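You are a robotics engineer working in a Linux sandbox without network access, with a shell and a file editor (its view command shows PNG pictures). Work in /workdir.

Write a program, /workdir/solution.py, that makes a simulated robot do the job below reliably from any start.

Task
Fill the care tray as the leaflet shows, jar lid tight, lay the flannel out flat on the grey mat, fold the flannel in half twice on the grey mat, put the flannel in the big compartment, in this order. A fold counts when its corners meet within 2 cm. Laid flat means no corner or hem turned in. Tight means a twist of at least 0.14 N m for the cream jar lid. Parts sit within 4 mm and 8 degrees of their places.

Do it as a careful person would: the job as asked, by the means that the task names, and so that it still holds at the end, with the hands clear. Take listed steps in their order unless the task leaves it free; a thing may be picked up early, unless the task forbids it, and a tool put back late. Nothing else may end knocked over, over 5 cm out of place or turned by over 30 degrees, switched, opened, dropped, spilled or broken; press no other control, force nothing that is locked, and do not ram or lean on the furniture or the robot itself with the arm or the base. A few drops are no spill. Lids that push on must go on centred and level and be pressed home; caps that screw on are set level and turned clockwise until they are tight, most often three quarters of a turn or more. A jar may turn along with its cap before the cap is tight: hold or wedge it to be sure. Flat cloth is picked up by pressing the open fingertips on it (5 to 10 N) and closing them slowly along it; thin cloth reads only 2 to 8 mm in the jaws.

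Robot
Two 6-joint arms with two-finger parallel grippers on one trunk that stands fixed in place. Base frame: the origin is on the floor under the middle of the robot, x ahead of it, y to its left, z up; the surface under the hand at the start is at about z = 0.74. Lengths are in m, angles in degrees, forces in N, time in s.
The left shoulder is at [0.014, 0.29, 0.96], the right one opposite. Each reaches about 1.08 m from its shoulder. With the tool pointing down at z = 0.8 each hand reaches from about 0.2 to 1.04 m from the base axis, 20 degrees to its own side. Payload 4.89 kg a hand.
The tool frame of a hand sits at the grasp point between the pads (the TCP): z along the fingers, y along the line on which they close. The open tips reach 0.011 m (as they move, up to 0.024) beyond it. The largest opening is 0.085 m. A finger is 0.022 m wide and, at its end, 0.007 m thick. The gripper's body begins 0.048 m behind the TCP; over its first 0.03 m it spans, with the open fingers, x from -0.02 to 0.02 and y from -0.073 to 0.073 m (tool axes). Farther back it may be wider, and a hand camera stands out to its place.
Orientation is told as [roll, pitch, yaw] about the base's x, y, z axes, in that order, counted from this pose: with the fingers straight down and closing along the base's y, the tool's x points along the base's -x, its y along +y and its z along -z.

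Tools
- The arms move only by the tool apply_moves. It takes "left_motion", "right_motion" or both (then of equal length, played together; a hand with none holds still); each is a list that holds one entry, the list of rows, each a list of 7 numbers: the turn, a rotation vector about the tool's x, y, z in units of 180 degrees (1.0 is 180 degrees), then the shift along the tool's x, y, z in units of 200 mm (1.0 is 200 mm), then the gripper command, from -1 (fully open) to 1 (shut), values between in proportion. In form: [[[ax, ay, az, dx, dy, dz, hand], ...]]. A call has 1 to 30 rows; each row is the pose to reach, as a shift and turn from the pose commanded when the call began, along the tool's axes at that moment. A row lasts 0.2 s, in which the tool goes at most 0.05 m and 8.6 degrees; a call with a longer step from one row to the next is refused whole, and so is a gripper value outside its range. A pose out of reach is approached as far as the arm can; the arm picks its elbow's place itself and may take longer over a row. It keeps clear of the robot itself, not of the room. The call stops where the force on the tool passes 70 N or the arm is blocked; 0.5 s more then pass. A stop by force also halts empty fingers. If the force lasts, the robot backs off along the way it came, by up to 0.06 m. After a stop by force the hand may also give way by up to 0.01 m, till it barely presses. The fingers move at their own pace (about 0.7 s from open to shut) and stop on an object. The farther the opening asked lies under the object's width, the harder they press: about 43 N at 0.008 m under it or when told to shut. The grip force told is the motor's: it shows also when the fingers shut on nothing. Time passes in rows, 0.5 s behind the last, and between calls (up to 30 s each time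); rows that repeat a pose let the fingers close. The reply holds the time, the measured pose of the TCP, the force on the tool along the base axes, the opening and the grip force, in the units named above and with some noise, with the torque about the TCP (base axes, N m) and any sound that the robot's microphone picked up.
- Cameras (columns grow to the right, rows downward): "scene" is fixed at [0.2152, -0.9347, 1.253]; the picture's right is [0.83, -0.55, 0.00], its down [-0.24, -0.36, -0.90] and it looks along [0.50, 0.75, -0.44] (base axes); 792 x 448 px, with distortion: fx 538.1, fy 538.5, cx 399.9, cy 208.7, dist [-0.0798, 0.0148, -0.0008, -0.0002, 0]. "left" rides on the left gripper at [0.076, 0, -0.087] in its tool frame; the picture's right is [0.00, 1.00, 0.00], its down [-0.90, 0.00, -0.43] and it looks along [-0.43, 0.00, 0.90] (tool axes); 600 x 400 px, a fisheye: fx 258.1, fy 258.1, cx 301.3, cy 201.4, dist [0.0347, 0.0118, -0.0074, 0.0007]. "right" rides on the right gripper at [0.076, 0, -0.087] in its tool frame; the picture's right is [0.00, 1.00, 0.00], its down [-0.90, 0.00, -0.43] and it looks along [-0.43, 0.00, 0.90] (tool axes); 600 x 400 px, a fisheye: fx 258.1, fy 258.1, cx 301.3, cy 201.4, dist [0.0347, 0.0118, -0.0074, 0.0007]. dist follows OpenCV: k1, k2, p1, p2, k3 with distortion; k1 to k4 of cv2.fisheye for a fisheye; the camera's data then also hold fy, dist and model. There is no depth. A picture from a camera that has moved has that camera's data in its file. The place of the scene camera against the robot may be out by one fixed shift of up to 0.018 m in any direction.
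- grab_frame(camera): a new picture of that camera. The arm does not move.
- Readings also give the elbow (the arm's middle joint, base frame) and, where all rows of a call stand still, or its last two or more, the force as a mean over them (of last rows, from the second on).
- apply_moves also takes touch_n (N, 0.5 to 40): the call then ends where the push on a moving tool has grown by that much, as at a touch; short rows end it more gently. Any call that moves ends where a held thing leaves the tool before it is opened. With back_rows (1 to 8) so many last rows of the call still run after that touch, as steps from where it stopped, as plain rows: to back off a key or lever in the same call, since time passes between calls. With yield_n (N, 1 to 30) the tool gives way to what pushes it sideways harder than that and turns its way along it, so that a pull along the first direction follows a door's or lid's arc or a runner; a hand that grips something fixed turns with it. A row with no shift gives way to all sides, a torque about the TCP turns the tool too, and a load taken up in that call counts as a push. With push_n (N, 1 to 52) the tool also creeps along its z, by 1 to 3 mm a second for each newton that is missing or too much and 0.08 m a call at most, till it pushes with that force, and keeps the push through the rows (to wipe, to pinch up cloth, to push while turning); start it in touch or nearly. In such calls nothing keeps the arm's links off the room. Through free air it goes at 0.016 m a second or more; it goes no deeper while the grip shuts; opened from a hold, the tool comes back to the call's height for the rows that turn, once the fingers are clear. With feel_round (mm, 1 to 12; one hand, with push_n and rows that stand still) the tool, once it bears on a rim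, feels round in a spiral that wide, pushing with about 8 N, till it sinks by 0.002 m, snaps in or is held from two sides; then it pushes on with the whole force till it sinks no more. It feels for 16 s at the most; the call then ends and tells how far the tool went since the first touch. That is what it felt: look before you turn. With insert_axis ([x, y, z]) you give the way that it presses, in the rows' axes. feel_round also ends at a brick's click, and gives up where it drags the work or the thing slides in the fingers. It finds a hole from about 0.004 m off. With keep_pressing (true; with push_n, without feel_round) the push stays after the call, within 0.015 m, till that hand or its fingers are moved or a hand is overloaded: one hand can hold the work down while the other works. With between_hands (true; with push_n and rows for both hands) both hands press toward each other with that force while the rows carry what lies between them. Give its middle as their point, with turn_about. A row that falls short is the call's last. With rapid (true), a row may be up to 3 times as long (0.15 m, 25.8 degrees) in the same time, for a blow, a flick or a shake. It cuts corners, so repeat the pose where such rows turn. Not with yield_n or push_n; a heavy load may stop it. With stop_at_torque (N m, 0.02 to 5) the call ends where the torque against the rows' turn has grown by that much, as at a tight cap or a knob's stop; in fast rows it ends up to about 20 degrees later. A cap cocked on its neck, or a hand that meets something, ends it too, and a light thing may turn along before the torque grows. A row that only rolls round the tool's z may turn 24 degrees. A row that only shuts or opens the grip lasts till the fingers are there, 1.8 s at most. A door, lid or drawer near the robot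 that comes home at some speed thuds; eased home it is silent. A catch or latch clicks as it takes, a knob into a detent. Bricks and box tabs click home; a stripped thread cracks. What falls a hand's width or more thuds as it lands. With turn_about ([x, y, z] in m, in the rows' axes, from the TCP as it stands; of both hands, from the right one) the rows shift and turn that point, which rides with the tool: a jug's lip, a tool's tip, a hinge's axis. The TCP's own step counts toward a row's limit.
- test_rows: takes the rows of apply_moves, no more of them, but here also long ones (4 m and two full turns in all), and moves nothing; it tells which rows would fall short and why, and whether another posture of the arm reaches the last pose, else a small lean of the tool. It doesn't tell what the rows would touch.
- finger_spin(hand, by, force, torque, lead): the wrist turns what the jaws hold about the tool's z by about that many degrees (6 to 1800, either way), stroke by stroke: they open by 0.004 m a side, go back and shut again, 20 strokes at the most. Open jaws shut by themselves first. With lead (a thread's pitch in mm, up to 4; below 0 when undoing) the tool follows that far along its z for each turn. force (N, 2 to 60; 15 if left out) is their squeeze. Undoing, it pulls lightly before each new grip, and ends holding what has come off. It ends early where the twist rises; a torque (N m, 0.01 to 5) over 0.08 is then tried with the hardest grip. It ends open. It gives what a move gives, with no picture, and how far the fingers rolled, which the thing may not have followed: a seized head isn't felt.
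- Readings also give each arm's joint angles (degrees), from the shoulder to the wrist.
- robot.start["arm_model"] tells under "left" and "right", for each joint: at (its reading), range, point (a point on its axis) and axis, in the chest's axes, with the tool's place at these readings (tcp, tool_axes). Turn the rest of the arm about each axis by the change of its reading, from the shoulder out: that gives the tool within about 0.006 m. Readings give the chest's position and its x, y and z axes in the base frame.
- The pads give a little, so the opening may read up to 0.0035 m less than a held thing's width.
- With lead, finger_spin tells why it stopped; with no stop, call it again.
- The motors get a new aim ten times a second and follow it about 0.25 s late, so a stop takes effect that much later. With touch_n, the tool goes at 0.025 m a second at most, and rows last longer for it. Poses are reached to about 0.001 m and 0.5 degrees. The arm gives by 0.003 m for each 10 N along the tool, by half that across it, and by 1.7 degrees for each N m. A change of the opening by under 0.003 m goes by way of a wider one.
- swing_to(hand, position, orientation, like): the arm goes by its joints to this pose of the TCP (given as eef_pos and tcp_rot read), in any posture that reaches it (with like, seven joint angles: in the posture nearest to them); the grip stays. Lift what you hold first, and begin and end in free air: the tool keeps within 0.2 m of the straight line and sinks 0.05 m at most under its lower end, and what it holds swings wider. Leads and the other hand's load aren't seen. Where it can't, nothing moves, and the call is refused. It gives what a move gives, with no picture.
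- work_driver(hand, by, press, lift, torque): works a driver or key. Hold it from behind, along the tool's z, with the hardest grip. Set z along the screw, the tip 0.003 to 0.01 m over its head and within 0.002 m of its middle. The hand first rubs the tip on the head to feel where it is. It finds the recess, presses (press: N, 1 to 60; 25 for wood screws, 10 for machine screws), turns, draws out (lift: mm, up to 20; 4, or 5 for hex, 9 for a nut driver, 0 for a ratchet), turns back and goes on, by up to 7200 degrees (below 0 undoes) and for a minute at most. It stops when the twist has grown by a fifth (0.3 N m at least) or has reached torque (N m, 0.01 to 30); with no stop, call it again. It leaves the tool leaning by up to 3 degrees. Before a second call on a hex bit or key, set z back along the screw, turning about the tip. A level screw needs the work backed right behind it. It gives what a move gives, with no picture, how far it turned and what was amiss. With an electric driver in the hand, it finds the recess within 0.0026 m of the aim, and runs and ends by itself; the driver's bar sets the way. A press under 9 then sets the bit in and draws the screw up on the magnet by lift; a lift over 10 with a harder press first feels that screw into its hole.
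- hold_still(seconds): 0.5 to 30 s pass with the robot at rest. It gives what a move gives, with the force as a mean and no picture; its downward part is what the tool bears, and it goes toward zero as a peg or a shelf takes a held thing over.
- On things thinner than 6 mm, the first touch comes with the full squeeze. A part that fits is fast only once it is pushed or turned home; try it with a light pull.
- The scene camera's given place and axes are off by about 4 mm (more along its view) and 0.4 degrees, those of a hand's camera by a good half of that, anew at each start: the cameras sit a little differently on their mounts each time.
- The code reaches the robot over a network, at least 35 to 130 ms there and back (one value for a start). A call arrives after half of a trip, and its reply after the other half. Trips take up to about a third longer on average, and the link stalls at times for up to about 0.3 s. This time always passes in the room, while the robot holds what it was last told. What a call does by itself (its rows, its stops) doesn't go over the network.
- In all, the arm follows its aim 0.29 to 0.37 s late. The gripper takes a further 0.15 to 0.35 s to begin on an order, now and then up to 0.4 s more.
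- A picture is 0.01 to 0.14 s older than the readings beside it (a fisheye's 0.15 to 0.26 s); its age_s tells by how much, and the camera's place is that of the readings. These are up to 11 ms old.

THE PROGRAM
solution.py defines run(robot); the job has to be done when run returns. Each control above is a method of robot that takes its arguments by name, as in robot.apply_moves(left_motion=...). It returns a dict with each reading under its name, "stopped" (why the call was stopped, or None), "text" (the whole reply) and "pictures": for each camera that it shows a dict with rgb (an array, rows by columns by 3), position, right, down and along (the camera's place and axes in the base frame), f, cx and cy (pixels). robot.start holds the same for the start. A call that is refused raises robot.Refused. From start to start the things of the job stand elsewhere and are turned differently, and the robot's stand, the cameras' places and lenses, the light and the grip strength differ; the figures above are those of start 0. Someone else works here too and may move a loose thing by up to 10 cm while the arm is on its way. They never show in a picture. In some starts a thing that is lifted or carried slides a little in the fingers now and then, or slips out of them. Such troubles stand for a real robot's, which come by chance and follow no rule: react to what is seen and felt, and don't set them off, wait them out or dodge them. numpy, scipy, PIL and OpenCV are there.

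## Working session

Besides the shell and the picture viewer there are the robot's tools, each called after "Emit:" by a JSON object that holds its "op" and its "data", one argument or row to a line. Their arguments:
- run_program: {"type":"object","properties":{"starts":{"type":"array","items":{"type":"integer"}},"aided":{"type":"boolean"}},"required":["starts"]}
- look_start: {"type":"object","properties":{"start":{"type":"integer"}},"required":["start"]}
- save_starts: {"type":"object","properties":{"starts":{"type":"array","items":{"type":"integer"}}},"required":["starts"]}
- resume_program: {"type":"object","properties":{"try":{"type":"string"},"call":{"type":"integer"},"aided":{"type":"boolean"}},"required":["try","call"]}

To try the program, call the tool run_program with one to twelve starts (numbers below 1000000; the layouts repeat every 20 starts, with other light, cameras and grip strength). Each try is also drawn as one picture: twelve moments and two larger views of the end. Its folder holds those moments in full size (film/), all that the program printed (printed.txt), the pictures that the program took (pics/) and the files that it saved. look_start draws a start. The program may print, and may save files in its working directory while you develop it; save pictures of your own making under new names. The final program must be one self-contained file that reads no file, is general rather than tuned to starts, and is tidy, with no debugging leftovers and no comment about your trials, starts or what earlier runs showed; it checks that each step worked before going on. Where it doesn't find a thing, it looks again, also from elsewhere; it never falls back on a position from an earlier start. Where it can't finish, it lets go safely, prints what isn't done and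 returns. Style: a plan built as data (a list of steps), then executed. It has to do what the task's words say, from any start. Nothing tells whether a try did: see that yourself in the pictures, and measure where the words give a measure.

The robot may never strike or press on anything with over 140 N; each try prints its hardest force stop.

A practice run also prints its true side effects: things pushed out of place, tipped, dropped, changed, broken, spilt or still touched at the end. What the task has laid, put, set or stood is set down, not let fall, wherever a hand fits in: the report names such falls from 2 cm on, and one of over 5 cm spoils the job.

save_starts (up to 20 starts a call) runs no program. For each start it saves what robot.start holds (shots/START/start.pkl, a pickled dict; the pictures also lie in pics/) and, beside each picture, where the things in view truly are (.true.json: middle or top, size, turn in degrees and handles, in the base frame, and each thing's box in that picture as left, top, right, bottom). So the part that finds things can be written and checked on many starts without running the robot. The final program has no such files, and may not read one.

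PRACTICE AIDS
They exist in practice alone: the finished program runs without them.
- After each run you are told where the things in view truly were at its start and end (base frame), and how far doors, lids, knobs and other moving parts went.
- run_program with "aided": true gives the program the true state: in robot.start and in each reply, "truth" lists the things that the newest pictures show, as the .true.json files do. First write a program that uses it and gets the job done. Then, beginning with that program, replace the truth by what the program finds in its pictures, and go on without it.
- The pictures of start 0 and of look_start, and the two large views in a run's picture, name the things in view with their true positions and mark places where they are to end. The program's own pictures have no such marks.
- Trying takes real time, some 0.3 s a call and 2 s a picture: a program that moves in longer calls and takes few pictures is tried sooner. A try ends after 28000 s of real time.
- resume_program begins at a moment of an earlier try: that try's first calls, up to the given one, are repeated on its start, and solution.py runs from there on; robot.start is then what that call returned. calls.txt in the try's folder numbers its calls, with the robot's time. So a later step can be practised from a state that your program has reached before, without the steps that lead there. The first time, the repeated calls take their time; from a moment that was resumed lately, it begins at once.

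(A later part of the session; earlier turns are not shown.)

Emit:
{"op": "run_program", "data": {
  "starts": [42,47,55,40,45,49,51,53,57,59,44,56],
  "aided": true
}}

```text
start 42: the program ran to its end; ended at 434 s after 152 calls; force stops 0; side effects: none; picture: runs/029_start42/film.png
truly, at the start (base frame, m): care tray middle [0.616, -0.1, 0.758], turned 161.0 degrees; black polish tin middle [0.573, -0.377, 0.751], turned 146.0 degrees; brown polish tin middle [0.844, -0.252, 0.751], turned 104.0 degrees; suede block middle [0.763, -0.36, 0.753], turned 151.0 degrees; horsehair brush middle [0.439, -0.371, 0.756], turned 132.0 degrees; shoe cream jar middle [0.774, -0.455, 0.762], turned -128.0 degrees; cream jar lid middle [0.693, -0.52, 0.747], turned 81.0 degrees; flannel middle [0.685, 0.362, 0.759], its own corners [[0.592, 0.398, 0.741], [0.68, 0.335, 0.741], [0.771, 0.292, 0.741], [0.693, 0.435, 0.741]], 23% lying open; grey mat top [0.678, 0.095, 0.742], turned -90.0 degrees; big compartment top [0.64, -0.032, 0.748], turned 161.0 degrees; heel trim middle [0.651, -0.603, 0.756], turned -90.0 degrees; drying sachet middle [0.806, 0.525, 0.748], turned -90.0 degrees; heel lift middle [0.735, -0.603, 0.752], turned -90.0 degrees; heel block middle [0.567, -0.603, 0.754], turned -90.0 degrees; leaflet middle [0.947, 0.12, 0.873], turned -90.0 degrees; heel tip middle [0.819, -0.603, 0.758], turned -90.0 degrees
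truly, at the end (base frame, m): care tray middle [0.617, -0.1, 0.758], turned 161.0 degrees; black polish tin middle [0.65, -0.177, 0.773], turned 140.0 degrees; brown polish tin middle [0.545, -0.137, 0.773], turned 98.0 degrees; suede block middle [0.597, -0.156, 0.774], turned 160.0 degrees; horsehair brush middle [0.601, -0.233, 0.777], turned 160.0 degrees; shoe cream jar middle [0.52, -0.201, 0.783], turned -109.0 degrees; cream jar lid middle [0.515, -0.191, 0.825], turned 88.0 degrees; flannel middle [0.685, 0.362, 0.759], its own corners [[0.592, 0.398, 0.741], [0.68, 0.335, 0.741], [0.771, 0.292, 0.741], [0.693, 0.435, 0.741]], 23% lying open; grey mat top [0.678, 0.095, 0.742], turned -90.0 degrees; big compartment top [0.64, -0.032, 0.748], turned 161.0 degrees; heel block middle [0.567, -0.603, 0.754], turned -90.0 degrees; drying sachet middle [0.806, 0.525, 0.748], turned -90.0 degrees; heel trim middle [0.651, -0.603, 0.756], turned -90.0 degrees
TROUBLE the right hand fell short

start 47: the program ran to its end; ended at 1243 s after 739 calls; force stops 0; side effects: none; picture: runs/029_start47/film.png
truly, at the start (base frame, m): care tray middle [0.727, -0.146, 0.757], turned 92.0 degrees; black polish tin middle [0.62, -0.344, 0.751], turned -111.0 degrees; brown polish tin middle [0.7, -0.468, 0.751], turned 133.0 degrees; suede block middle [0.858, -0.414, 0.753], turned 148.0 degrees; horsehair brush middle [0.727, -0.334, 0.756], turned -111.0 degrees; shoe cream jar middle [0.792, -0.475, 0.762], turned -89.0 degrees; cream jar lid middle [0.984, -0.24, 0.747], turned 120.0 degrees; flannel middle [0.827, 0.333, 0.757], its own corners [[0.725, 0.353, 0.742], [0.824, 0.304, 0.741], [0.917, 0.271, 0.741], [0.828, 0.426,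 0.744]], 24% lying open; grey mat top [0.778, 0.095, 0.742], turned -90.0 degrees; big compartment top [0.799, -0.144, 0.747], turned 92.0 degrees; heel block middle [0.667, -0.603, 0.754], turned -90.0 degrees
truly, at the end (base frame, m): care tray middle [0.727, -0.146, 0.757], turned 92.0 degrees; black polish tin middle [0.67, -0.203, 0.772], turned -106.0 degrees; brown polish tin middle [0.665, -0.158, 0.785], turned 131.0 degrees; suede block middle [0.858, -0.414, 0.753], turned 148.0 degrees; horsehair brush middle [0.725, -0.333, 0.756], turned -121.0 degrees; shoe cream jar middle [0.792, -0.475, 0.762], turned -89.0 degrees; cream jar lid middle [0.984, -0.24, 0.747], turned 120.0 degrees; flannel middle [0.827, 0.333, 0.757], its own corners [[0.725, 0.353, 0.742], [0.824, 0.304, 0.741], [0.917, 0.271, 0.741], [0.828, 0.426, 0.744]], 24% lying open; grey mat top [0.778, 0.095, 0.742], turned -90.0 degrees; big compartment top [0.799, -0.144, 0.747], turned 92.0 degrees; left blue pump middle [0.818, 0.636, 0.781], turned 180.0 degrees; leaflet middle [1.047, 0.12, 0.873], turned -90.0 degrees
TROUBLE the brown polish tin does not sit in its pocket

start 55: the program ran to its end; ended at 299 s after 136 calls; force stops 0; side effects: none; picture: runs/029_start55/film.png
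truly, at the start (base frame, m): care tray middle [0.704, -0.166, 0.756], turned -91.0 degrees; black polish tin middle [0.621, -0.421, 0.751], turned -35.0 degrees; brown polish tin middle [0.346, -0.307, 0.751], turned -13.0 degrees; suede block middle [0.809, -0.439, 0.753], turned -7.0 degrees; horsehair brush middle [0.422, -0.202, 0.756], turned 56.0 degrees; shoe cream jar middle [0.686, -0.311, 0.762], turned 42.0 degrees; cream jar lid middle [0.472, -0.299, 0.747], turned 64.0 degrees; flannel middle [0.693, 0.438, 0.757], its own corners [[0.594, 0.443, 0.742], [0.685, 0.391, 0.741], [0.789, 0.386, 0.741], [0.716, 0.522, 0.741]], 27% lying open; grey mat top [0.678, 0.145, 0.742], turned -90.0 degrees; big compartment top [0.632, -0.165, 0.746], turned -91.0 degrees; heel trim middle [0.651, -0.553, 0.756], turned -90.0 degrees; heel lift middle [0.735, -0.553, 0.752], turned -90.0 degrees; heel block middle [0.567, -0.553, 0.754], turned -90.0 degrees; heel tip middle [0.819, -0.553, 0.758], turned -90.0 degrees; steel shank middle [0.618, -0.631, 0.772], turned -90.0 degrees; cork filler middle [0.743, -0.631, 0.755], turned -90.0 degrees
truly, at the end (base frame, m): care tray middle [0.715, -0.15, 0.756], turned -99.0 degrees; brown polish tin middle [0.766, -0.215, 0.771], turned -23.0 degrees; suede block middle [0.774, -0.157, 0.773], turned -99.0 degrees; horsehair brush middle [0.849, -0.139, 0.776], turned 81.0 degrees; shoe cream jar middle [0.833, -0.227, 0.782], turned -9.0 degrees; cream jar lid middle [0.833, -0.227, 0.801], turned -138.0 degrees; flannel middle [0.693, 0.438, 0.757], its own corners [[0.594, 0.443, 0.742], [0.685, 0.391, 0.741], [0.789, 0.386, 0.741], [0.716, 0.522, 0.741]], 27% lying open; grey mat top [0.678, 0.145,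 0.742], turned -90.0 degrees; big compartment top [0.644, -0.139, 0.746], turned -99.0 degrees; heel block middle [0.567, -0.553, 0.754], turned -90.0 degrees; left blue pump middle [0.718, 0.687, 0.781], turned -180.0 degrees; heel trim middle [0.651, -0.553, 0.756], turned -90.0 degrees; steel shank middle [0.618, -0.631, 0.772], turned -90.0 degrees; pulp toe form middle [0.806, 0.666, 0.755], turned -180.0 degrees; drying sachet middle [0.806, 0.575, 0.748], turned -90.0 degrees; heel lift middle [0.735, -0.553, 0.752], turned -90.0 degrees

start 40: the program ran to its end; ended at 276 s after 128 calls; force stops 0; side effects: none; picture: runs/029_start40/film.png
truly, at the start (base frame, m): care tray middle [0.859, -0.38, 0.756], turned -175.0 degrees; black polish tin middle [0.532, -0.501, 0.751], turned 137.0 degrees; brown polish tin middle [0.39, -0.377, 0.751], turned -32.0 degrees; suede block middle [0.604, -0.298, 0.753], turned -93.0 degrees; horsehair brush middle [0.677, -0.524, 0.756], turned -179.0 degrees; shoe cream jar middle [0.682, -0.408, 0.762], turned 66.0 degrees; cream jar lid middle [0.658, -0.208, 0.747], turned -106.0 degrees; flannel middle [0.67, 0.299, 0.759], its own corners [[0.57, 0.282, 0.743], [0.67, 0.267, 0.741], [0.777, 0.274, 0.741], [0.64, 0.371, 0.741]], 24% lying open; grey mat top [0.628, 0.045, 0.742], turned -90.0 degrees; big compartment top [0.852, -0.308, 0.746], turned -175.0 degrees; leaflet middle [0.892, 0.071, 0.873], turned -89.0 degrees
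truly, at the end (base frame, m): care tray middle [0.885, -0.392, 0.756], turned 174.0 degrees; black polish tin middle [0.934, -0.456, 0.771], turned 131.0 degrees; brown polish tin middle [0.822, -0.446, 0.771], turned -39.0 degrees; suede block middle [0.878, -0.452, 0.773], turned 174.0 degrees; horsehair brush middle [0.901, -0.523, 0.776], turned 174.0 degrees; shoe cream jar middle [0.812, -0.513, 0.782], turned 84.0 degrees; cream jar lid middle [0.812, -0.513, 0.801], turned 69.0 degrees; flannel middle [0.67, 0.299, 0.759], its own corners [[0.57, 0.282, 0.743], [0.67, 0.267, 0.741], [0.777, 0.274, 0.741], [0.64, 0.371, 0.741]], 24% lying open; grey mat top [0.628, 0.045, 0.742], turned -90.0 degrees; big compartment top [0.892, -0.32, 0.746], turned 174.0 degrees; right blue pump middle [0.579, 0.586, 0.781], turned 180.0 degrees; left blue pump middle [0.668, 0.586, 0.781], turned 180.0 degrees; heel block middle [0.517, -0.653, 0.754], turned -90.0 degrees; heel trim middle [0.601, -0.653, 0.756], turned -90.0 degrees; pulp toe form middle [0.756, 0.566, 0.755], turned -180.0 degrees; drying sachet middle [0.756, 0.475, 0.748], turned -90.0 degrees

start 45: the program ran to its end; ended at 308 s after 155 calls; force stops 0; side effects: none; picture: runs/029_start45/film.png
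truly, at the start (base frame, m): care tray middle [0.674, -0.254, 0.756], turned -99.0 degrees; black polish tin middle [0.961, -0.513, 0.751], turned -45.0 degrees; brown polish tin middle [0.74, -0.529, 0.751], turned -77.0 degrees; suede block middle [0.894, -0.427, 0.753], turned -27.0 degrees; horsehair brush middle [0.758, -0.426, 0.756], turned -171.0 degrees; shoe cream jar middle [0.956, -0.366, 0.762], turned -9.0 degrees; cream jar lid middle [0.631, -0.463, 0.747], turned -158.0 degrees; flannel middle [0.797, 0.316, 0.754], its own corners [[0.697, 0.268, 0.741], [0.805, 0.264, 0.741], [0.912, 0.301, 0.741], [0.788, 0.404, 0.743]], 33% lying open; grey mat top [0.778, 0.045, 0.742], turned -90.0 degrees; big compartment top [0.603, -0.242, 0.746], turned -99.0 degrees; heel block middle [0.667, -0.653, 0.754], turned -90.0 degrees; steel shank middle [0.717, -0.731, 0.772], turned -90.0 degrees
truly, at the end (base frame, m): care tray middle [0.675, -0.28, 0.756], turned -106.0 degrees; black polish tin middle [0.748, -0.242, 0.771], turned -48.0 degrees; brown polish tin middle [0.718, -0.351, 0.771], turned -80.0 degrees; suede block middle [0.731, -0.297, 0.773], turned -108.0 degrees; horsehair brush middle [0.808, -0.289, 0.776], turned -107.0 degrees; shoe cream jar middle [0.783, -0.372, 0.782], turned -16.0 degrees; cream jar lid middle [0.783, -0.372, 0.801], turned 5.0 degrees; flannel middle [0.797, 0.316, 0.754], its own corners [[0.697, 0.268, 0.741], [0.805, 0.264, 0.741], [0.912, 0.301, 0.741], [0.788, 0.404, 0.743]], 33% lying open; grey mat top [0.778, 0.045, 0.742], turned -90.0 degrees; big compartment top [0.606, -0.26, 0.746], turned -106.0 degrees; right blue pump middle [0.729, 0.586, 0.781], turned 180.0 degrees; heel block middle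 [0.667, -0.653, 0.754], turned -90.0 degrees; left blue pump middle [0.818, 0.586, 0.781], turned 180.0 degrees; heel trim middle [0.751, -0.653, 0.756], turned -90.0 degrees

start 49: the program ran to its end; ended at 304 s after 149 calls; force stops 0; side effects: none; picture: runs/029_start49/film.png
truly, at the start (base frame, m): care tray middle [0.584, -0.174, 0.757], turned -104.0 degrees; black polish tin middle [0.58, -0.403, 0.751], turned 137.0 degrees; brown polish tin middle [0.718, -0.366, 0.751], turned -75.0 degrees; suede block middle [0.424, -0.372, 0.753], turned 164.0 degrees; horsehair brush middle [0.818, -0.432, 0.756], turned 7.0 degrees; shoe cream jar middle [0.948, -0.258, 0.762], turned -117.0 degrees; cream jar lid middle [0.684, -0.502, 0.747], turned 138.0 degrees; flannel middle [0.68, 0.371, 0.757], its own corners [[0.572, 0.4, 0.741], [0.665, 0.345, 0.741], [0.775, 0.317, 0.741], [0.681, 0.459, 0.742]], 26% lying open; grey mat top [0.678, 0.095, 0.742], turned -90.0 degrees; big compartment top [0.514, -0.157, 0.747], turned -104.0 degrees; heel lift middle [0.735, -0.603, 0.752], turned -90.0 degrees; heel trim middle [0.651, -0.603, 0.756], turned -90.0 degrees; heel tip middle [0.819, -0.603, 0.758], turned -90.0 degrees; heel block middle [0.567, -0.603, 0.754], turned -90.0 degrees; leaflet middle [0.947, 0.12, 0.873], turned -90.0 degrees
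truly, at the end (base frame, m): care tray middle [0.579, -0.231, 0.756], turned -106.0 degrees; black polish tin middle [0.653, -0.195, 0.771], turned 135.0 degrees; brown polish tin middle [0.619, -0.3, 0.771], turned -77.0 degrees; suede block middle [0.636, -0.248, 0.773], turned 73.0 degrees; horsehair brush middle [0.712, -0.238, 0.776], turned 71.0 degrees; shoe cream jar middle [0.686, -0.323, 0.782], turned -106.0 degrees; cream jar lid middle [0.686, -0.323, 0.801], turned -45.0 degrees; flannel middle [0.68, 0.371, 0.757], its own corners [[0.572, 0.4, 0.741], [0.665, 0.345, 0.741], [0.775, 0.317, 0.741], [0.681, 0.459, 0.742]], 26% lying open; grey mat top [0.678, 0.095, 0.742], turned -90.0 degrees; big compartment top [0.51, -0.211, 0.746], turned -106.0 degrees; right blue pump middle [0.629, 0.637, 0.781], turned -180.0 degrees; heel block middle [0.567, -0.603, 0.754], turned -90.0 degrees; left blue pump middle [0.718, 0.637, 0.781], turned -180.0 degrees; heel trim middle [0.651, -0.603, 0.756], turned -90.0 degrees; steel shank middle [0.618, -0.681, 0.772], turned -90.0 degrees; pulp toe form middle [0.806, 0.616, 0.755], turned -180.0 degrees

start 51: the program ran to its end; ended at 291 s after 169 calls; force stops 0; side effects: none; picture: runs/029_start51/film.png
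truly, at the start (base frame, m): care tray middle [0.645, -0.089, 0.758], turned -167.0 degrees; black polish tin middle [0.633, -0.447, 0.751], turned -22.0 degrees; brown polish tin middle [0.376, -0.373, 0.751], turned 9.0 degrees; suede block middle [0.438, -0.197, 0.753], turned 53.0 degrees; horsehair brush middle [0.721, -0.348, 0.756], turned -29.0 degrees; shoe cream jar middle [0.917, -0.173, 0.762], turned 164.0 degrees; cream jar lid middle [0.335, -0.196, 0.747], turned 88.0 degrees; flannel middle [0.668, 0.435, 0.757], its own corners [[0.587, 0.471, 0.747], [0.66, 0.403, 0.741], [0.764, 0.38, 0.741], [0.705, 0.507, 0.741]], 24% lying open; grey mat top [0.628, 0.145, 0.742], turned -90.0 degrees; big compartment top [0.629, -0.019, 0.748], turned -167.0 degrees
truly, at the end (base frame, m): care tray middle [0.645, -0.089, 0.758], turned -167.0 degrees; black polish tin middle [0.713, -0.136, 0.773], turned -25.0 degrees; brown polish tin middle [0.326, -0.408, 0.752], turned -1.0 degrees; suede block middle [0.438, -0.197, 0.753], turned 53.0 degrees; horsehair brush middle [0.721, -0.348, 0.756], turned -29.0 degrees; shoe cream jar middle [0.917, -0.173, 0.762], turned 164.0 degrees; cream jar lid middle [0.335, -0.196, 0.747], turned 88.0 degrees; flannel middle [0.668, 0.435, 0.757], its own corners [[0.587, 0.471, 0.747], [0.66, 0.403, 0.741], [0.764, 0.38, 0.741], [0.705, 0.507, 0.741]], 24% lying open; grey mat top [0.628, 0.145, 0.742], turned -90.0 degrees; big compartment top [0.629, -0.019, 0.748], turned -167.0 degrees; right blue pump middle [0.579, 0.686, 0.781], turned 180.0 degrees; left blue pump middle [0.668, 0.686, 0.781], turned 180.0 degrees; leaflet middle [0.902, 0.153, 0.873], turned -90.0 degrees; pulp toe form middle [0.756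, 0.666, 0.755], turned -180.0 degrees; drying sachet middle [0.756, 0.575, 0.748], turned -90.0 degrees; pulp toe form middle [0.756, 0.766, 0.755], turned -180.0 degrees
TROUBLE the brown polish tin does not sit in its pocket

start 53: the program ran to its end; ended at 303 s after 143 calls; force stops 0; side effects: none; picture: runs/029_start53/film.png
truly, at the start (base frame, m): care tray middle [0.6, -0.192, 0.758], turned -179.0 degrees; black polish tin middle [0.468, -0.418, 0.751], turned -2.0 degrees; brown polish tin middle [0.605, -0.572, 0.751], turned -69.0 degrees; suede block middle [0.855, -0.481, 0.753], turned 122.0 degrees; horsehair brush middle [0.34, -0.486, 0.756], turned 97.0 degrees; shoe cream jar middle [0.363, -0.271, 0.762], turned 12.0 degrees; cream jar lid middle [0.848, -0.35, 0.747], turned -7.0 degrees; flannel middle [0.593, 0.267, 0.757], its own corners [[0.487, 0.288, 0.746], [0.58, 0.233, 0.741], [0.673, 0.193, 0.741], [0.605, 0.34, 0.742]], 25% lying open; grey mat top [0.628, -0.005, 0.742], turned -90.0 degrees; big compartment top [0.599, -0.12, 0.749], turned -179.0 degrees; leaflet middle [0.897, 0.02, 0.873], turned -90.0 degrees
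truly, at the end (base frame, m): care tray middle [0.595, -0.363, 0.756], turned 178.0 degrees; black polish tin middle [0.649, -0.426, 0.771], turned -5.0 degrees; brown polish tin middle [0.536, -0.422, 0.771], turned -71.0 degrees; suede block middle [0.593, -0.423, 0.773], turned 177.0 degrees; horsehair brush middle [0.618, -0.494, 0.776], turned -2.0 degrees; shoe cream jar middle [0.533, -0.489, 0.782], turned -1.0 degrees; cream jar lid middle [0.533, -0.489, 0.801], turned -160.0 degrees; flannel middle [0.593, 0.267, 0.757], its own corners [[0.487, 0.288, 0.746], [0.58, 0.233, 0.741], [0.673, 0.193, 0.741], [0.605, 0.34, 0.742]], 25% lying open; grey mat top [0.628, -0.005, 0.742], turned -90.0 degrees; big compartment top [0.597, -0.291, 0.746], turned 178.0 degrees; right blue pump middle [0.579, 0.536, 0.781], turned 180.0 degrees; left blue pump middle [0.668, 0.536, 0.781], turned 180.0 degrees; heel block middle [0.517, -0.703, 0.754], turned -90.0 degrees; heel trim middle [0.601, -0.703, 0.756], turned -90.0 degrees; pulp toe form middle [0.756, 0.516, 0.755], turned -180.0 degrees; drying sachet middle [0.756, 0.425, 0.748], turned -90.0 degrees

start 57: the program ran to its end; ended at 298 s after 136 calls; force stops 0; side effects: none; picture: runs/029_start57/film.png
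truly, at the start (base frame, m): care tray middle [0.701, 0.006, 0.758], turned 175.0 degrees; black polish tin middle [0.612, -0.349, 0.751], turned -10.0 degrees; brown polish tin middle [0.807, -0.255, 0.751], turned 176.0 degrees; suede block middle [0.765, -0.329, 0.753], turned 70.0 degrees; horsehair brush middle [0.593, -0.244, 0.756], turned -5.0 degrees; shoe cream jar middle [0.893, -0.307, 0.762], turned -48.0 degrees; cream jar lid middle [0.511, -0.347, 0.747], turned 59.0 degrees; flannel middle [0.65, 0.443, 0.754], its own corners [[0.525, 0.414, 0.742], [0.632, 0.402, 0.741], [0.764, 0.395, 0.741], [0.617, 0.529, 0.743]], 33% lying open; grey mat top [0.678, 0.195, 0.742], turned -90.0 degrees; big compartment top [0.707, 0.078, 0.749], turned 175.0 degrees; leaflet middle [0.946, 0.214, 0.873], turned -88.0 degrees; drying sachet middle [0.806, 0.625, 0.748], turned -90.0 degrees; heel block middle [0.567, -0.503, 0.754], turned -90.0 degrees; heel trim middle [0.651, -0.503, 0.756], turned -90.0 degrees; heel lift middle [0.735, -0.503, 0.752], turned -90.0 degrees
truly, at the end (base frame, m): care tray middle [0.706, -0.178, 0.756], turned 169.0 degrees; black polish tin middle [0.75, -0.248, 0.771], turned -20.0 degrees; brown polish tin middle [0.638, -0.227, 0.771], turned 165.0 degrees; suede block middle [0.695, -0.237, 0.773], turned -11.0 degrees; horsehair brush middle [0.712, -0.311, 0.776], turned -11.0 degrees; shoe cream jar middle [0.625, -0.295, 0.782], turned -101.0 degrees; cream jar lid middle [0.625, -0.295, 0.801], turned -100.0 degrees; flannel middle [0.65, 0.443, 0.754], its own corners [[0.525, 0.414, 0.742], [0.632, 0.402, 0.741], [0.764, 0.395, 0.741], [0.617, 0.529, 0.743]], 33% lying open; grey mat top [0.678, 0.195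, 0.742], turned -90.0 degrees; big compartment top [0.72, -0.108, 0.746], turned 169.0 degrees; right blue pump middle [0.629, 0.736, 0.781], turned 180.0 degrees; heel block middle [0.567, -0.503, 0.754], turned -90.0 degrees; left blue pump middle [0.718, 0.736, 0.781], turned 180.0 degrees; heel trim middle [0.651, -0.503, 0.756], turned -90.0 degrees; steel shank middle [0.617, -0.581, 0.772], turned -90.0 degrees; pulp toe form middle [0.806, 0.716, 0.755], turned -180.0 degrees

start 59: the program ran to its end; ended at 279 s after 136 calls; force stops 0; side effects: none; picture: runs/029_start59/film.png
truly, at the start (base frame, m): care tray middle [0.648, -0.22, 0.756], turned -84.0 degrees; black polish tin middle [0.695, -0.469, 0.751], turned -169.0 degrees; brown polish tin middle [0.42, -0.46, 0.751], turned -69.0 degrees; suede block middle [0.526, -0.427, 0.753], turned 24.0 degrees; horsehair brush middle [0.658, -0.374, 0.756], turned -9.0 degrees; shoe cream jar middle [0.979, -0.404, 0.762], turned 26.0 degrees; cream jar lid middle [0.909, -0.298, 0.747], turned 6.0 degrees; flannel middle [0.725, 0.369, 0.761], its own corners [[0.63, 0.385, 0.742], [0.717, 0.334, 0.741], [0.833, 0.336, 0.741], [0.717, 0.443, 0.741]], 24% lying open; grey mat top [0.678, 0.095, 0.742], turned -90.0 degrees; big compartment top [0.576, -0.227, 0.746], turned -84.0 degrees; leaflet middle [0.947, 0.12, 0.873], turned -90.0 degrees
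truly, at the end (base frame, m): care tray middle [0.658, -0.196, 0.756], turned -95.0 degrees; black polish tin middle [0.725, -0.144, 0.771], turned -175.0 degrees; brown polish tin middle [0.714, -0.255, 0.771], turned -77.0 degrees; suede block middle [0.718, -0.201, 0.773], turned 84.0 degrees; horsehair brush middle [0.792, -0.181, 0.776], turned -96.0 degrees; shoe cream jar middle [0.78, -0.266, 0.782], turned -5.0 degrees; cream jar lid middle [0.78, -0.266, 0.801], turned 164.0 degrees; flannel middle [0.725, 0.369, 0.761], its own corners [[0.63, 0.385, 0.742], [0.717, 0.334, 0.741], [0.833, 0.336, 0.741], [0.717, 0.443, 0.741]], 24% lying open; grey mat top [0.678, 0.095, 0.742], turned -90.0 degrees; big compartment top [0.587, -0.19, 0.746], turned -95.0 degrees; right blue pump middle [0.629, 0.636, 0.781], turned 180.0 degrees; heel block middle [0.567, -0.603, 0.754], turned -90.0 degrees; left blue pump middle [0.718, 0.636, 0.781], turned 180.0 degrees; heel trim middle [0.651, -0.603, 0.756], turned -90.0 degrees; steel shank middle [0.617, -0.681, 0.772], turned -90.0 degrees; pulp toe form middle [0.806, 0.616, 0.755], turned -180.0 degrees

start 44: the program ran to its end; ended at 306 s after 147 calls; force stops 0; side effects: none; picture: runs/029_start44/film.png
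truly, at the start (base frame, m): care tray middle [0.743, -0.176, 0.756], turned -90.0 degrees; black polish tin middle [0.415, -0.23, 0.751], turned -91.0 degrees; brown polish tin middle [0.913, -0.408, 0.751], turned -96.0 degrees; suede block middle [0.819, -0.429, 0.753], turned -97.0 degrees; horsehair brush middle [0.484, -0.439, 0.756], turned -147.0 degrees; shoe cream jar middle [0.661, -0.383, 0.762], turned 11.0 degrees; cream jar lid middle [0.861, -0.339, 0.747], turned -174.0 degrees; flannel middle [0.73, 0.397, 0.753], its own corners [[0.619, 0.367, 0.747], [0.734, 0.355, 0.741], [0.838, 0.38, 0.741], [0.737, 0.518, 0.741]], 30% lying open; grey mat top [0.728, 0.145, 0.742], turned -90.0 degrees; big compartment top [0.671, -0.177, 0.746], turned -90.0 degrees; leaflet middle [0.99, 0.155, 0.873], turned -89.0 degrees
truly, at the end (base frame, m): care tray middle [0.756, -0.154, 0.756], turned -100.0 degrees; black polish tin middle [0.823, -0.111, 0.771], turned -99.0 degrees; brown polish tin middle [0.805, -0.219, 0.771], turned -107.0 degrees; suede block middle [0.815, -0.165, 0.773], turned -99.0 degrees; horsehair brush middle [0.888, -0.148, 0.776], turned -99.0 degrees; shoe cream jar middle [0.871, -0.234, 0.782], turned 80.0 degrees; cream jar lid middle [0.871, -0.234, 0.801], turned -8.0 degrees; flannel middle [0.73, 0.397, 0.753], its own corners [[0.619, 0.367, 0.747], [0.734, 0.355, 0.741], [0.838, 0.38, 0.741], [0.737, 0.518, 0.741]], 30% lying open; grey mat top [0.728, 0.145, 0.742], turned -90.0 degrees; big compartment top [0.685, -0.142, 0.746], turned -100.0 degrees; right blue pump middle [0.679, 0.686, 0.781], turned 180.0 degrees; heel block middle [0.617, -0.553, 0.754], turned -90.0 degrees; left blue pump middle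 [0.768, 0.686, 0.781], turned 180.0 degrees; heel trim middle [0.701, -0.553, 0.756], turned -90.0 degrees; steel shank middle [0.667, -0.631, 0.772], turned -90.0 degrees

start 56: the program ran to its end; ended at 307 s after 129 calls; force stops 0; side effects: none; picture: runs/029_start56/film.png
truly, at the start (base frame, m): care tray middle [0.764, -0.135, 0.756], turned 84.0 degrees; black polish tin middle [0.336, -0.198, 0.751], turned -124.0 degrees; brown polish tin middle [0.438, -0.337, 0.751], turned -111.0 degrees; suede block middle [0.744, -0.427, 0.753], turned 89.0 degrees; horsehair brush middle [0.548, -0.401, 0.756], turned -162.0 degrees; shoe cream jar middle [0.789, -0.296, 0.762], turned -113.0 degrees; cream jar lid middle [0.695, -0.333, 0.747], turned -158.0 degrees; flannel middle [0.585, 0.48, 0.758], its own corners [[0.491, 0.512, 0.742], [0.573, 0.441, 0.741], [0.653, 0.404, 0.744], [0.627, 0.55, 0.741]], 26% lying open; grey mat top [0.628, 0.195, 0.742], turned -90.0 degrees; big compartment top [0.836, -0.142, 0.746], turned 84.0 degrees; leaflet middle [0.897, 0.221, 0.873], turned -91.0 degrees; heel block middle [0.517, -0.503, 0.754], turned -90.0 degrees; heel trim middle [0.601, -0.503, 0.756], turned -90.0 degrees
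truly, at the end (base frame, m): care tray middle [0.758, -0.137, 0.756], turned 82.0 degrees; black polish tin middle [0.69, -0.183, 0.771], turned -133.0 degrees; brown polish tin middle [0.706, -0.074, 0.771], turned -120.0 degrees; suede block middle [0.7, -0.129, 0.773], turned 82.0 degrees; horsehair brush middle [0.626, -0.146, 0.776], turned -99.0 degrees; shoe cream jar middle [0.64, -0.06, 0.782], turned -98.0 degrees; cream jar lid middle [0.64, -0.06, 0.801], turned -155.0 degrees; flannel middle [0.585, 0.48, 0.758], its own corners [[0.491, 0.512, 0.742], [0.573, 0.441, 0.741], [0.653, 0.404, 0.744], [0.627, 0.55, 0.741]], 26% lying open; grey mat top [0.628, 0.195, 0.742], turned -90.0 degrees; big compartment top [0.829, -0.147, 0.746], turned 82.0 degrees; right blue pump middle [0.579, 0.736, 0.781], turned 180.0 degrees; left blue pump middle [0.668, 0.736, 0.781], turned 180.0 degrees; heel block middle [0.517, -0.503, 0.754], turned -90.0 degrees; heel trim middle [0.601, -0.503, 0.756], turned -90.0 degrees; pulp toe form middle [0.756, 0.716, 0.755], turned -180.0 degrees; drying sachet middle [0.756, 0.625, 0.748], turned -90.0 degrees
```

```bash
cd /workdir; for s in 42 47 51; do echo == $s; grep -E "^(PUT|LID|TROUBLE|TOP|SIGHT|SEARCH|AGAIN|FAILED|HELD|FOLLOW|TRAY)" runs/029_start$s/log.txt | cut -c1-150 | head -48; done
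```

```text
== 42
TRAY [0.619, -0.1012, 0.742] 159.4848 0.8992 [0.0028, 0.0002, -0.0049, -0.0052, -0.0093, 0.021]
SIGHT black polish tin 1.1239 0.8 [0.5738, -0.376, 0.74] 0.0 ERR [1.3, 0.1, 0.5] yaw 0 tilt 0
HELD black polish tin 0.85 ERR [0.9, 0.4, 0.3] yaw 0 tilt 1
FOLLOW [0.0009, -0.001, 0.0] 0.1963 0.9586
PUT black polish tin -0.0006
TOP black polish tin -0.0007 ERR [0.5, -0.3, 0.5] yaw 0 tilt 1
SIGHT brown polish tin 1.2906 0.775 [0.8457, -0.2516, 0.74] 0.0 ERR [1.8, -0.1, 0.5] yaw 0 tilt 0
HELD brown polish tin 0.925 ERR [1.8, 0.4, -0.3] yaw 0 tilt 1
FOLLOW [0.0001, 0.0009, 0.0] -0.0477 0.9068
PUT brown polish tin -0.0004
TOP brown polish tin -0.0002 ERR [0.4, -0.7, 0.5] yaw 0 tilt 1
SIGHT suede block 1.3886 0.8409 [0.7637, -0.361, 0.74] 149.2839 ERR [1.1, -0.6, 0.0] yaw -2 tilt 0
HELD suede block 0.7857 ERR [0.9, -0.2, -0.3] yaw -1 tilt 1
FOLLOW [0.0006, -0.0, 0.0] -0.0247 0.8876
PUT suede block -0.0004
TOP suede block -0.0002 ERR [1.4, -0.8, 1.0] yaw -1 tilt 1
SIGHT horsehair brush 1.3256 0.9286 [0.44, -0.3709, 0.74] 130.7971 ERR [0.5, 0.8, 0.0] yaw -1 tilt 0
HELD horsehair brush 0.5882 ERR [0.8, -0.6, 0.2] yaw -0 tilt 1
FOLLOW [-0.0011, -0.0002, 0.0] -0.2028 0.7125
PUT horsehair brush -0.0009
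TOP horsehair brush -0.001 ERR [0.6, -0.1, 1.0] yaw -1 tilt 1
SIGHT shoe cream jar 1.1699 0.7885 [0.775, -0.455, 0.74] 50.6271 ERR [0.9, 0.6, 0.0] yaw -1 tilt 0
HELD shoe cream jar 0.375 ERR [-0.1, 0.4, 6.4] yaw -0 tilt 0
FOLLOW [-0.0013, 0.002, 0.0] -0.0703 0.7727
PUT shoe cream jar 0.0138
TOP shoe cream jar -0.0014 ERR [1.0, 0.6, 1.0] yaw -1 tilt 1
SIGHT cream jar lid 1.3603 0.775 [0.6939, -0.5206, 0.74] 0.0 ERR [1.0, 0.4, 0.0] yaw 0 tilt 0
HELD cream jar lid 0.175 ERR [-6.4, -3.3, -41.7] yaw 0 tilt 26
TROUBLE the cream jar lid has slid in the fingers
AGAIN [0.6182, -0.1012, 0.742] 159.8293 0.6829
SIGHT cream jar lid 0.7145 0.225 [0.7171, -0.5155, 0.74] 0.0 ERR [0.9, 9.2, -14.0] yaw 0 tilt 90
SEARCH cream jar lid 0 False 0.9266 [0.7063, -0.5208, 0.74]
SIGHT cream jar lid 0.8932 0.3 [0.7145, -0.5042, 0.74] 0.0 ERR [14.0, -3.0, -14.0] yaw 0 tilt 90
SIGHT cream jar lid 1.1813 0.375 [0.7123, -0.5099, 0.74] 0.0 ERR [8.0, 2.0, -14.0] yaw 0 tilt 90
HELD cream jar lid 1.0 ERR [7.3, -0.0, -13.2] yaw 0 tilt 90
FOLLOW [-0.0012, 0.0019, 0.0] -0.3511 0.931
LID 0.0026
AGAIN [0.6181, -0.1014, 0.742] 159.7726 0.7073
TROUBLE the right hand fell short
FAILED the right hand fell short
== 47
TRAY [0.727, -0.1466, 0.7407] 91.5865 0.917 [0.0014, -0.0004, -0.0028, 0.0001, -0.0091, -0.0007]
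SIGHT black polish tin 1.1583 0.75 [0.5931, -0.3323, 0.74] 0.0 ERR [11.9, -33.5, 0.5] yaw 0 tilt 0
SIGHT black polish tin 0.9097 0.85 [0.5288, -0.3024, 0.74] 0.0 ERR [-1.0, 0.9, -0.5] yaw 0 tilt 0
SIGHT black polish tin 1.1249 0.9 [0.5293, -0.3024, 0.74] 0.0 ERR [-0.7, 0.6, -0.5] yaw 0 tilt 0
HELD black polish tin 0.8 ERR [-0.4, 0.0, -0.4] yaw 0 tilt 0
FOLLOW [0.0001, 0.0002, 0.0] 0.048 0.9414
PUT black polish tin 0.0001
TOP black polish tin -0.0 ERR [-1.2, -0.3, 0.2] yaw 0 tilt 1
SIGHT brown polish tin 1.2496 0.75 [0.6997, -0.468, 0.74] 0.0 ERR [-0.3, -0.0, 0.5] yaw 0 tilt 0
TROUBLE stopped in row 16 (right hand): the held thing left the tool; the commanded pose is now the measured one
AGAIN [0.7267, -0.1472, 0.7407] 91.6572 0.8396
SIGHT brown polish tin 0.5815 0.2 [0.7164, -0.1199, 0.7467] 0.0 ERR [51.4, 38.1, -26.8] yaw 0 tilt 34
SEARCH brown polish tin 0 False 0.6866 [0.7325, -0.316, 0.74]
SEARCH brown polish tin 1 False 0.6855 [0.7325, -0.316, 0.74]
SIGHT brown polish tin 0.6342 0.25 [0.7196, -0.3565, 0.74] 0.0 ERR [-144.8, -146.3, -33.5] yaw 0 tilt 34
SEARCH brown polish tin 0 False 0.686 [0.7165, -0.356, 0.74]
SEARCH brown polish tin 1 False 0.6897 [0.7165, -0.356, 0.74]
SIGHT brown polish tin 0.6469 0.225 [0.7144, -0.356, 0.74] 0.0 ERR [-147.2, -141.2, -33.5] yaw 0 tilt 34
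SEARCH brown polish tin 0 False 0.6752 [0.7325, -0.316, 0.74]
SEARCH brown polish tin 1 False 0.6892 [0.7325, -0.316, 0.74]
SIGHT brown polish tin 0.6396 0.175 [0.7152, -0.3547, 0.74] 0.0 ERR [-145.2, -141.8, -33.5] yaw 0 tilt 34
SEARCH brown polish tin 0 False 0.6943 [0.7165, -0.356, 0.74]
SEARCH brown polish tin 1 False 0.6958 [0.7185, -0.356, 0.74]
SIGHT brown polish tin 0.647 0.275 [0.7177, -0.3576, 0.74] 0.0 ERR [-147.3, -144.6, -33.5] yaw 0 tilt 34
SEARCH brown polish tin 0 False 0.6887 [0.7325, -0.316, 0.74]
SEARCH brown polish tin 1 False 0.6841 [0.7325, -0.316, 0.74]
SIGHT brown polish tin 0.6372 0.175 [0.7185, -0.3581, 0.74] 0.0 ERR [-146.0, -146.8, -33.5] yaw 0 tilt 34
TROUBLE the brown polish tin does not show clearly
AGAIN [0.7267, -0.1474, 0.7407] 91.7394 0.8113
SEARCH brown polish tin 0 False 0.6944 [0.7325, -0.316, 0.74]
SEARCH brown polish tin 1 False 0.6899 [0.7325, -0.316, 0.74]
SIGHT brown polish tin 0.6489 0.225 [0.7175, -0.3557, 0.74] 0.0 ERR [-144.7, -144.6, -33.5] yaw 0 tilt 34
SEARCH brown polish tin 0 False 0.6865 [0.7325, -0.316, 0.74]
SEARCH brown polish tin 1 False 0.6833 [0.7325, -0.316, 0.74]
SIGHT brown polish tin 0.6371 0.15 [0.7204, -0.3566, 0.74] 0.0 ERR [-144.3, -147.3, -33.5] yaw 0 tilt 34
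SEARCH brown polish tin 0 False 0.6839 [0.7325, -0.318, 0.74]
SEARCH brown polish tin 1 False 0.6825 [0.7325, -0.318, 0.74]
SIGHT brown polish tin 0.6463 0.1 [0.7144, -0.3543, 0.74] 0.0 ERR [-145.1, -141.2, -33.5] yaw 0 tilt 34
SEARCH brown polish tin 0 False 0.6924 [0.7165, -0.356, 0.74]
SEARCH brown polish tin 1 False 0.6871 [0.7185, -0.356, 0.74]
SIGHT brown polish tin 0.6462 0.175 [0.7189, -0.3554, 0.74] 0.0 ERR [-144.0, -145.3, -33.5] yaw 0 tilt 34
SEARCH brown polish tin 0 False 0.6799 [0.7325, -0.316, 0.74]
SEARCH brown polish tin 1 False 0.689 [0.7325, -0.316, 0.74]
SIGHT brown polish tin 0.6567 0.2 [0.7206, -0.3573, 0.74] 0.0 ERR [-145.1, -147.6, -33.5] yaw 0 tilt 34
SEARCH brown polish tin 0 False 0.6984 [0.7325, -0.318, 0.74]
SEARCH brown polish tin 1 False 0.692 [0.7325, -0.318, 0.74]
SIGHT brown polish tin 0.6422 0.275 [0.7204, -0.3572, 0.74] 0.0 ERR [-144.3, -148.1, -33.5] yaw 0 tilt 34
TROUBLE the brown polish tin does not show clearly
== 51
TRAY [0.6464, -0.0888, 0.742] -168.4661 0.9269 [-0.0014, -0.0021, -0.0007, -0.0008, -0.0098, 0.0098]
SIGHT black polish tin 1.0522 0.875 [0.6325, -0.4459, 0.74] 0.0 ERR [0.5, 1.2, 0.5] yaw 0 tilt 0
HELD black polish tin 0.875 ERR [0.9, -0.3, -0.4] yaw 0 tilt 0
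FOLLOW [0.001, -0.0006, 0.0] 0.1513 0.9122
PUT black polish tin -0.0011
TOP black polish tin -0.0009 ERR [0.2, -0.4, 0.5] yaw 0 tilt 0
SIGHT brown polish tin 1.2576 0.8 [0.3762, -0.3728, 0.74] 0.0 ERR [0.3, 0.2, 0.5] yaw 0 tilt 0
TROUBLE the brown polish tin is not in the fingers
AGAIN [0.6461, -0.0886, 0.742] -168.4391 0.9057
SEARCH brown polish tin 0 False 1.2968 [0.3237, -0.4056, 0.74]
SIGHT brown polish tin 1.3087 0.7 [0.3273, -0.4076, 0.74] 0.0 ERR [1.3, 0.4, -0.5] yaw 0 tilt 0
TROUBLE the brown polish tin is not in the fingers
AGAIN [0.6458, -0.0888, 0.742] -168.4562 0.9245
SEARCH brown polish tin 0 False 1.2556 [0.3237, -0.4036, 0.74]
SIGHT brown polish tin 1.3194 0.8 [0.3272, -0.4077, 0.74] 0.0 ERR [1.2, 0.3, -0.5] yaw 0 tilt 0
TROUBLE the brown polish tin is not in the fingers
AGAIN [0.646, -0.0887, 0.742] -168.4358 0.9182
SEARCH brown polish tin 0 False 1.2984 [0.3237, -0.4056, 0.74]
SIGHT brown polish tin 1.2851 0.875 [0.3273, -0.4067, 0.74] 0.0 ERR [1.3, 1.3, -0.5] yaw 0 tilt 0
TROUBLE the brown polish tin is not in the fingers
AGAIN [0.6459, -0.0888, 0.742] -168.4331 0.9277
SEARCH brown polish tin 0 False 1.2842 [0.3237, -0.4056, 0.74]
SIGHT brown polish tin 1.2985 0.75 [0.3273, -0.4073, 0.74] 0.0 ERR [1.3, 0.7, -0.5] yaw 0 tilt 0
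TROUBLE the brown polish tin is not in the fingers
AGAIN [0.6456, -0.0887, 0.742] -168.4409 0.8899
SEARCH brown polish tin 0 False 1.3012 [0.3237, -0.4056, 0.74]
SIGHT brown polish tin 1.3054 0.775 [0.3271, -0.4073, 0.74] 0.0 ERR [1.1, 0.7, -0.5] yaw 0 tilt 0
TROUBLE the brown polish tin is not in the fingers
AGAIN [0.6458, -0.0886, 0.742] -168.44 0.8994
SEARCH brown polish tin 0 False 1.278 [0.3237, -0.4056, 0.74]
SIGHT brown polish tin 1.2908 0.85 [0.3266, -0.4072, 0.74] 0.0 ERR [0.6, 0.8, -0.5] yaw 0 tilt 0
TROUBLE the brown polish tin is not in the fingers
AGAIN [0.6458, -0.0887, 0.742] -168.4303 0.9245
SEARCH brown polish tin 0 False 1.2841 [0.3237, -0.4056, 0.74]
SIGHT brown polish tin 1.2887 0.75 [0.3269, -0.4071, 0.74] 0.0 ERR [0.9, 0.9, -0.5] yaw 0 tilt 0
TROUBLE the brown polish tin is not in the fingers
AGAIN [0.646, -0.0885, 0.742] -168.4805 0.9277
FAILED the brown polish tin does not sit in its pocket
```

```bash
cd /workdir && for s in 55 40 45 49 53 57 59 44 56; do echo == $s; grep -E "^(TROUBLE|TOP|LID)" runs/029_start$s/log.txt | awk '{if ($1=="TOP") {for(i=2;i<=NF;i++) if ($i=="ERR") printf "%s ", $(i-1)} else printf "[%s] ", substr($0,1,70)}'; echo; grep -E "^HELD" runs/029_start$s/log.txt | awk '{for(i=2;i<=NF;i++) if ($i=="ERR") printf "%s ", $(i-1)}'; echo; grep -E "^FOLLOW" runs/029_start$s/log.txt | awk '{printf "%s ", $NF}'; echo; done
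```

```text
== 55
0.0 [TROUBLE stopped in row 18 (right hand): the held thing left the tool; ] 0.0001 0.0002 0.0001 -0.0002 -0.0013 [LID -0.001] 0.0005 
0.725 0.8929 0.3676 0.175 1.0 
0.8494 0.8926 0.593 0.7595 0.9375 
== 40
0.0002 0.0001 0.0001 0.0003 -0.0012 [LID -0.0011] 0.0006 
0.65 0.875 0.6429 0.5 0.25 1.0 
0.8873 0.9182 0.6471 0.6792 0.7761 0.9412 
== 45
0.0 -0.0 -0.0001 0.0001 -0.0017 [LID -0.0013] 0.0002 
0.775 0.875 0.3929 0.2794 0.15 1.0 
0.9046 0.8636 0.5385 0.6667 0.7313 0.9167 
== 49
0.0008 -0.0002 0.0006 0.0004 -0.0019 [LID -0.0015] 0.0002 
0.7 0.775 0.9286 0.2206 0.1 1.0 
0.9019 0.6087 0.9034 0.7799 0.7647 0.8542 
== 53
-0.0005 -0.0004 -0.0004 -0.0013 [TROUBLE stopped in row 8 (right hand): the held thing left the tool; t] -0.0024 [LID -0.0024] -0.0007 
0.9 0.875 1.0 0.5441 0.125 1.0 
0.9708 0.9254 0.8913 0.7296 0.8955 1.0 
== 57
-0.0007 -0.0004 -0.0006 -0.0013 -0.0013 [LID -0.0019] -0.0007 
0.95 0.875 0.3571 0.3235 0.225 1.0 
0.9041 0.9389 0.6769 0.7358 0.7971 1.0 
== 59
0.0 0.0003 0.0002 0.0002 -0.0014 [LID -0.0012] 0.0007 
0.925 0.875 0.9286 0.3529 0.2 1.0 
0.8555 0.7538 0.8902 0.6067 0.6484 0.8163 
== 44
0.0002 0.0 0.0004 0.0001 0.0001 [LID 0.0042] 0.0007 
0.9 0.9 0.2857 0.3235 0.125 1.0 
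0.8054 0.7385 0.7576 0.6159 0.7164 0.9167 
== 56
0.0001 -0.0001 0.0001 0.0001 -0.0001 [LID 0.0035] 0.0006 
0.75 0.925 0.8214 0.2794 0.075 1.0 
0.9091 0.8834 0.8662 0.6512 0.8125 0.4561 
```

```bash
cd /workdir && n=$(grep -n "SIGHT brown" runs/029_start51/log.txt | sed -n 2p | cut -d: -f1); sed -n "$((n-2)),$((n+5))p" runs/029_start51/log.txt | cut -c1-170; echo; n=$(grep -n "SIGHT brown" runs/029_start51/log.txt | sed -n 1p | cut -d: -f1); sed -n "$((n-2)),$((n+5))p" runs/029_start51/log.txt | cut -c1-170;  n=$(grep -n "SIGHT black" runs/029_start51/log.txt | sed -n 1p | cut -d: -f1); sed -n "$((n+1)),$((n+4))p" runs/029_start51/log.txt | cut -c1-170; echo; tail -22 runs/029_start42/log.txt | cut -c1-200; grep -n "pic right" runs/029_start47/log.txt | sed -n 14,20p | cut -c1-30;  grep -n "pic right" runs/029_start42/log.txt | tail -14 | cut -c1-30
```

```text
#59 apply t=102  r [0.3237, -0.4066, 0.8182] [-0.1, -0.3, 0.3] F[-1.7, 0.2, -0.1] w0.0852
#60 pic right FL [[0.587, 0.471, 0.747], [0.66, 0.403, 0.741], [0.764, 0.38, 0.741], [0.705, 0.507, 0.741]] open 0.24 top 0.792
SIGHT brown polish tin 1.3087 0.7 [0.3273, -0.4076, 0.74] 0.0 ERR [1.3, 0.4, -0.5] yaw 0 tilt 0
#61 apply t=104  r [0.3273, -0.408, 0.7973] [-0.1, 0.0, -0.2] F[-0.5, 0.5, 0.8] w0.0679
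#62 apply t=106 {'touch_n': 6} r [0.3272, -0.4079, 0.7889] [-0.1, 0.0, -0.2] F[0.3, -0.5, 0.1] w0.0679 right hand out of reach, approached as far as the arm can: row 4 (r
#63 apply t=107  r [0.3272, -0.4079, 0.7889] [-0.1, 0.0, -0.2] F[-0.3, 1.1, -0.6] w0.0001
TROUBLE the brown polish tin is not in the fingers
#64 apply t=109  r [0.3272, -0.4079, 0.7889] [-0.1, 0.0, -0.2] F[-0.4, 0.0, -0.7] w0.0100

#42 apply t=72  r [0.38, -0.3675, 0.8242] [0.0, 0.3, 15.1] F[0.0, -1.6, 0.1] w0.0849
#43 pic right FL [[0.587, 0.471, 0.747], [0.66, 0.403, 0.741], [0.764, 0.38, 0.741], [0.705, 0.507, 0.741]] open 0.24 top 0.792
SIGHT brown polish tin 1.2576 0.8 [0.3762, -0.3728, 0.74] 0.0 ERR [0.3, 0.2, 0.5] yaw 0 tilt 0
#44 apply t=74  r [0.375, -0.3716, 0.7958] [0.0, 0.3, 15.1] F[-0.6, 0.4, 0.2] w0.0686
#45 apply t=76 {'touch_n': 6} r [0.3765, -0.3721, 0.7711] [0.2, -0.2, 15.1] F[0.3, -0.3, 0.0] w0.0686
#46 apply t=78  r [0.3766, -0.3722, 0.7711] [0.2, -0.2, 15.1] F[-0.3, -0.4, -0.1] w0.0002
TROUBLE the brown polish tin is not in the fingers
#47 apply t=79  r [0.3766, -0.3722, 0.7711] [0.2, -0.2, 15.1] F[-0.4, -0.1, 0.1] w0.0101
#28 apply t=46  r [0.6336, -0.4461, 0.794] [-0.1, -0.1, 45.0] F[0.2, -0.4, 0.6] w0.0682
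#29 apply t=48 {'touch_n': 6} r [0.6321, -0.4462, 0.7726] [-0.1, -0.1, 45.0] F[0.9, -0.4, 0.1] w0.0682
#30 apply t=50  r [0.6322, -0.4462, 0.7729] [-0.1, -0.1, 45.0] F[-0.1, 0.4, 0.5] w0.0535
#31 apply t=54  r [0.7137, -0.1349, 0.825] [0.2, 0.2, 41.9] F[-0.1, 0.4, 0.3] w0.0535

#137 pic right FL [[0.592, 0.398, 0.741], [0.68, 0.335, 0.741], [0.771, 0.292, 0.741], [0.693, 0.435, 0.741]] open 0.23 top 0.802
HELD cream jar lid 1.0 ERR [7.3, -0.0, -13.2] yaw 0 tilt 90
FOLLOW [-0.0012, 0.0019, 0.0] -0.3511 0.931
#138 apply t=248  r [0.5193, -0.2023, 0.8369] [-0.2, -0.1, 9.5] F[-0.4, -0.2, 0.3] w0.0423
#139 apply t=249  r [0.5194, -0.2035, 0.8355] [0.3, 0.0, 9.5] F[-0.2, 0.7, -0.6] w0.0423
#140 apply t=250  r [0.5193, -0.2035, 0.8355] [0.2, 0.0, 9.5] F[0.5, 0.3, 0.7] w0.0423
#141 apply t=252 {'touch_n': 3} r [0.5192, -0.2027, 0.8297] [-0.2, -0.1, 9.5] F[0.7, 0.6, 1.6] w0.0423 stopped in row 8 (right hand): touch
LID 0.0026
#142 apply t=253  r [0.5193, -0.2027, 0.8265] [-0.2, -0.1, 9.5] F[0.5, 0.6, 0.2] w0.0507
#143 finge t=308 {'hand': 'right', 'by': 720, 'force': 20, 'lead': np.float64(2.5), 'torque': 0.22} r [0.5183, -0.2026, 0.8277] [0.0, -0.2, 9.4] F[0.3, 0.7, -0.4] w0.0612 fingers rolled: 720.0 strokes
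#144 finge t=364 {'hand': 'right', 'by': 720, 'force': 20, 'lead': np.float64(2.5), 'torque': 0.22} r [0.5177, -0.2037, 0.8276] [0.2, -0.5, 9.2] F[0.9, -0.1, -0.4] w0.0612 fingers rolled: 720.0 stroke
#145 finge t=419 {'hand': 'right', 'by': 720, 'force': 20, 'lead': np.float64(2.5), 'torque': 0.22} r [0.5169, -0.2026, 0.8273] [-0.5, -0.6, 9.1] F[0.4, 0.9, 0.3] w0.0612 fingers rolled: 720.0 strokes
#146 apply t=420  r [0.5169, -0.2026, 0.8273] [-0.5, -0.6, 9.1] F[0.1, 0.0, 0.6] w0.0703
#147 apply t=421  r [0.5175, -0.2026, 0.8623] [-0.5, -0.7, 9.1] F[0.3, -0.8, 0.1] w0.0703
#148 apply t=424  r [0.6415, -0.1481, 0.9536] [0.3, 0.0, 0.3] F[-0.3, -0.7, 0.5] w0.0853
#149 pic right FL [[0.592, 0.398, 0.741], [0.68, 0.335, 0.741], [0.771, 0.292, 0.741], [0.693, 0.435, 0.741]] open 0.23 top 0.802
AGAIN [0.6181, -0.1014, 0.742] 159.7726 0.7073
#150 apply t=430  r [0.5172, -0.2004, 0.8588] [-0.2, -0.1, 0.3] F[-3.2, -2.2, 33.2] w0.0312
TROUBLE the right hand fell short
#151 apply t=432  r [0.5179, -0.2019, 0.862] [-0.7, -0.1, 0.3] F[-0.1, -0.4, 0.0] w0.0400
#152 apply t=434  r [0.5163, -0.2003, 0.8799] [-0.2, 0.1, 0.3] F[-1.0, 0.3, -0.6] w0.0400
FAILED the right hand fell short
68:#56 pic right FL [[0.725, 0
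71:#58 pic right FL [[0.725, 0
73:#60 pic right FL [[0.725, 0
75:#62 pic right FL [[0.725, 0
77:#64 pic right FL [[0.725, 0
80:#66 pic right FL [[0.725, 0
82:#68 pic right FL [[0.725, 0
112:#90 pic right FL [[0.592, 
118:#95 pic right FL [[0.592, 
134:#107 pic right FL [[0.592,
140:#112 pic right FL [[0.592,
148:#118 pic right FL [[0.592,
151:#120 pic right FL [[0.592,
154:#122 pic right FL [[0.592,
156:#124 pic right FL [[0.592,
158:#126 pic right FL [[0.592,
160:#128 pic right FL [[0.592,
163:#130 pic right FL [[0.592,
166:#132 pic right FL [[0.592,
172:#137 pic right FL [[0.592,
187:#149 pic right FL [[0.592,
```

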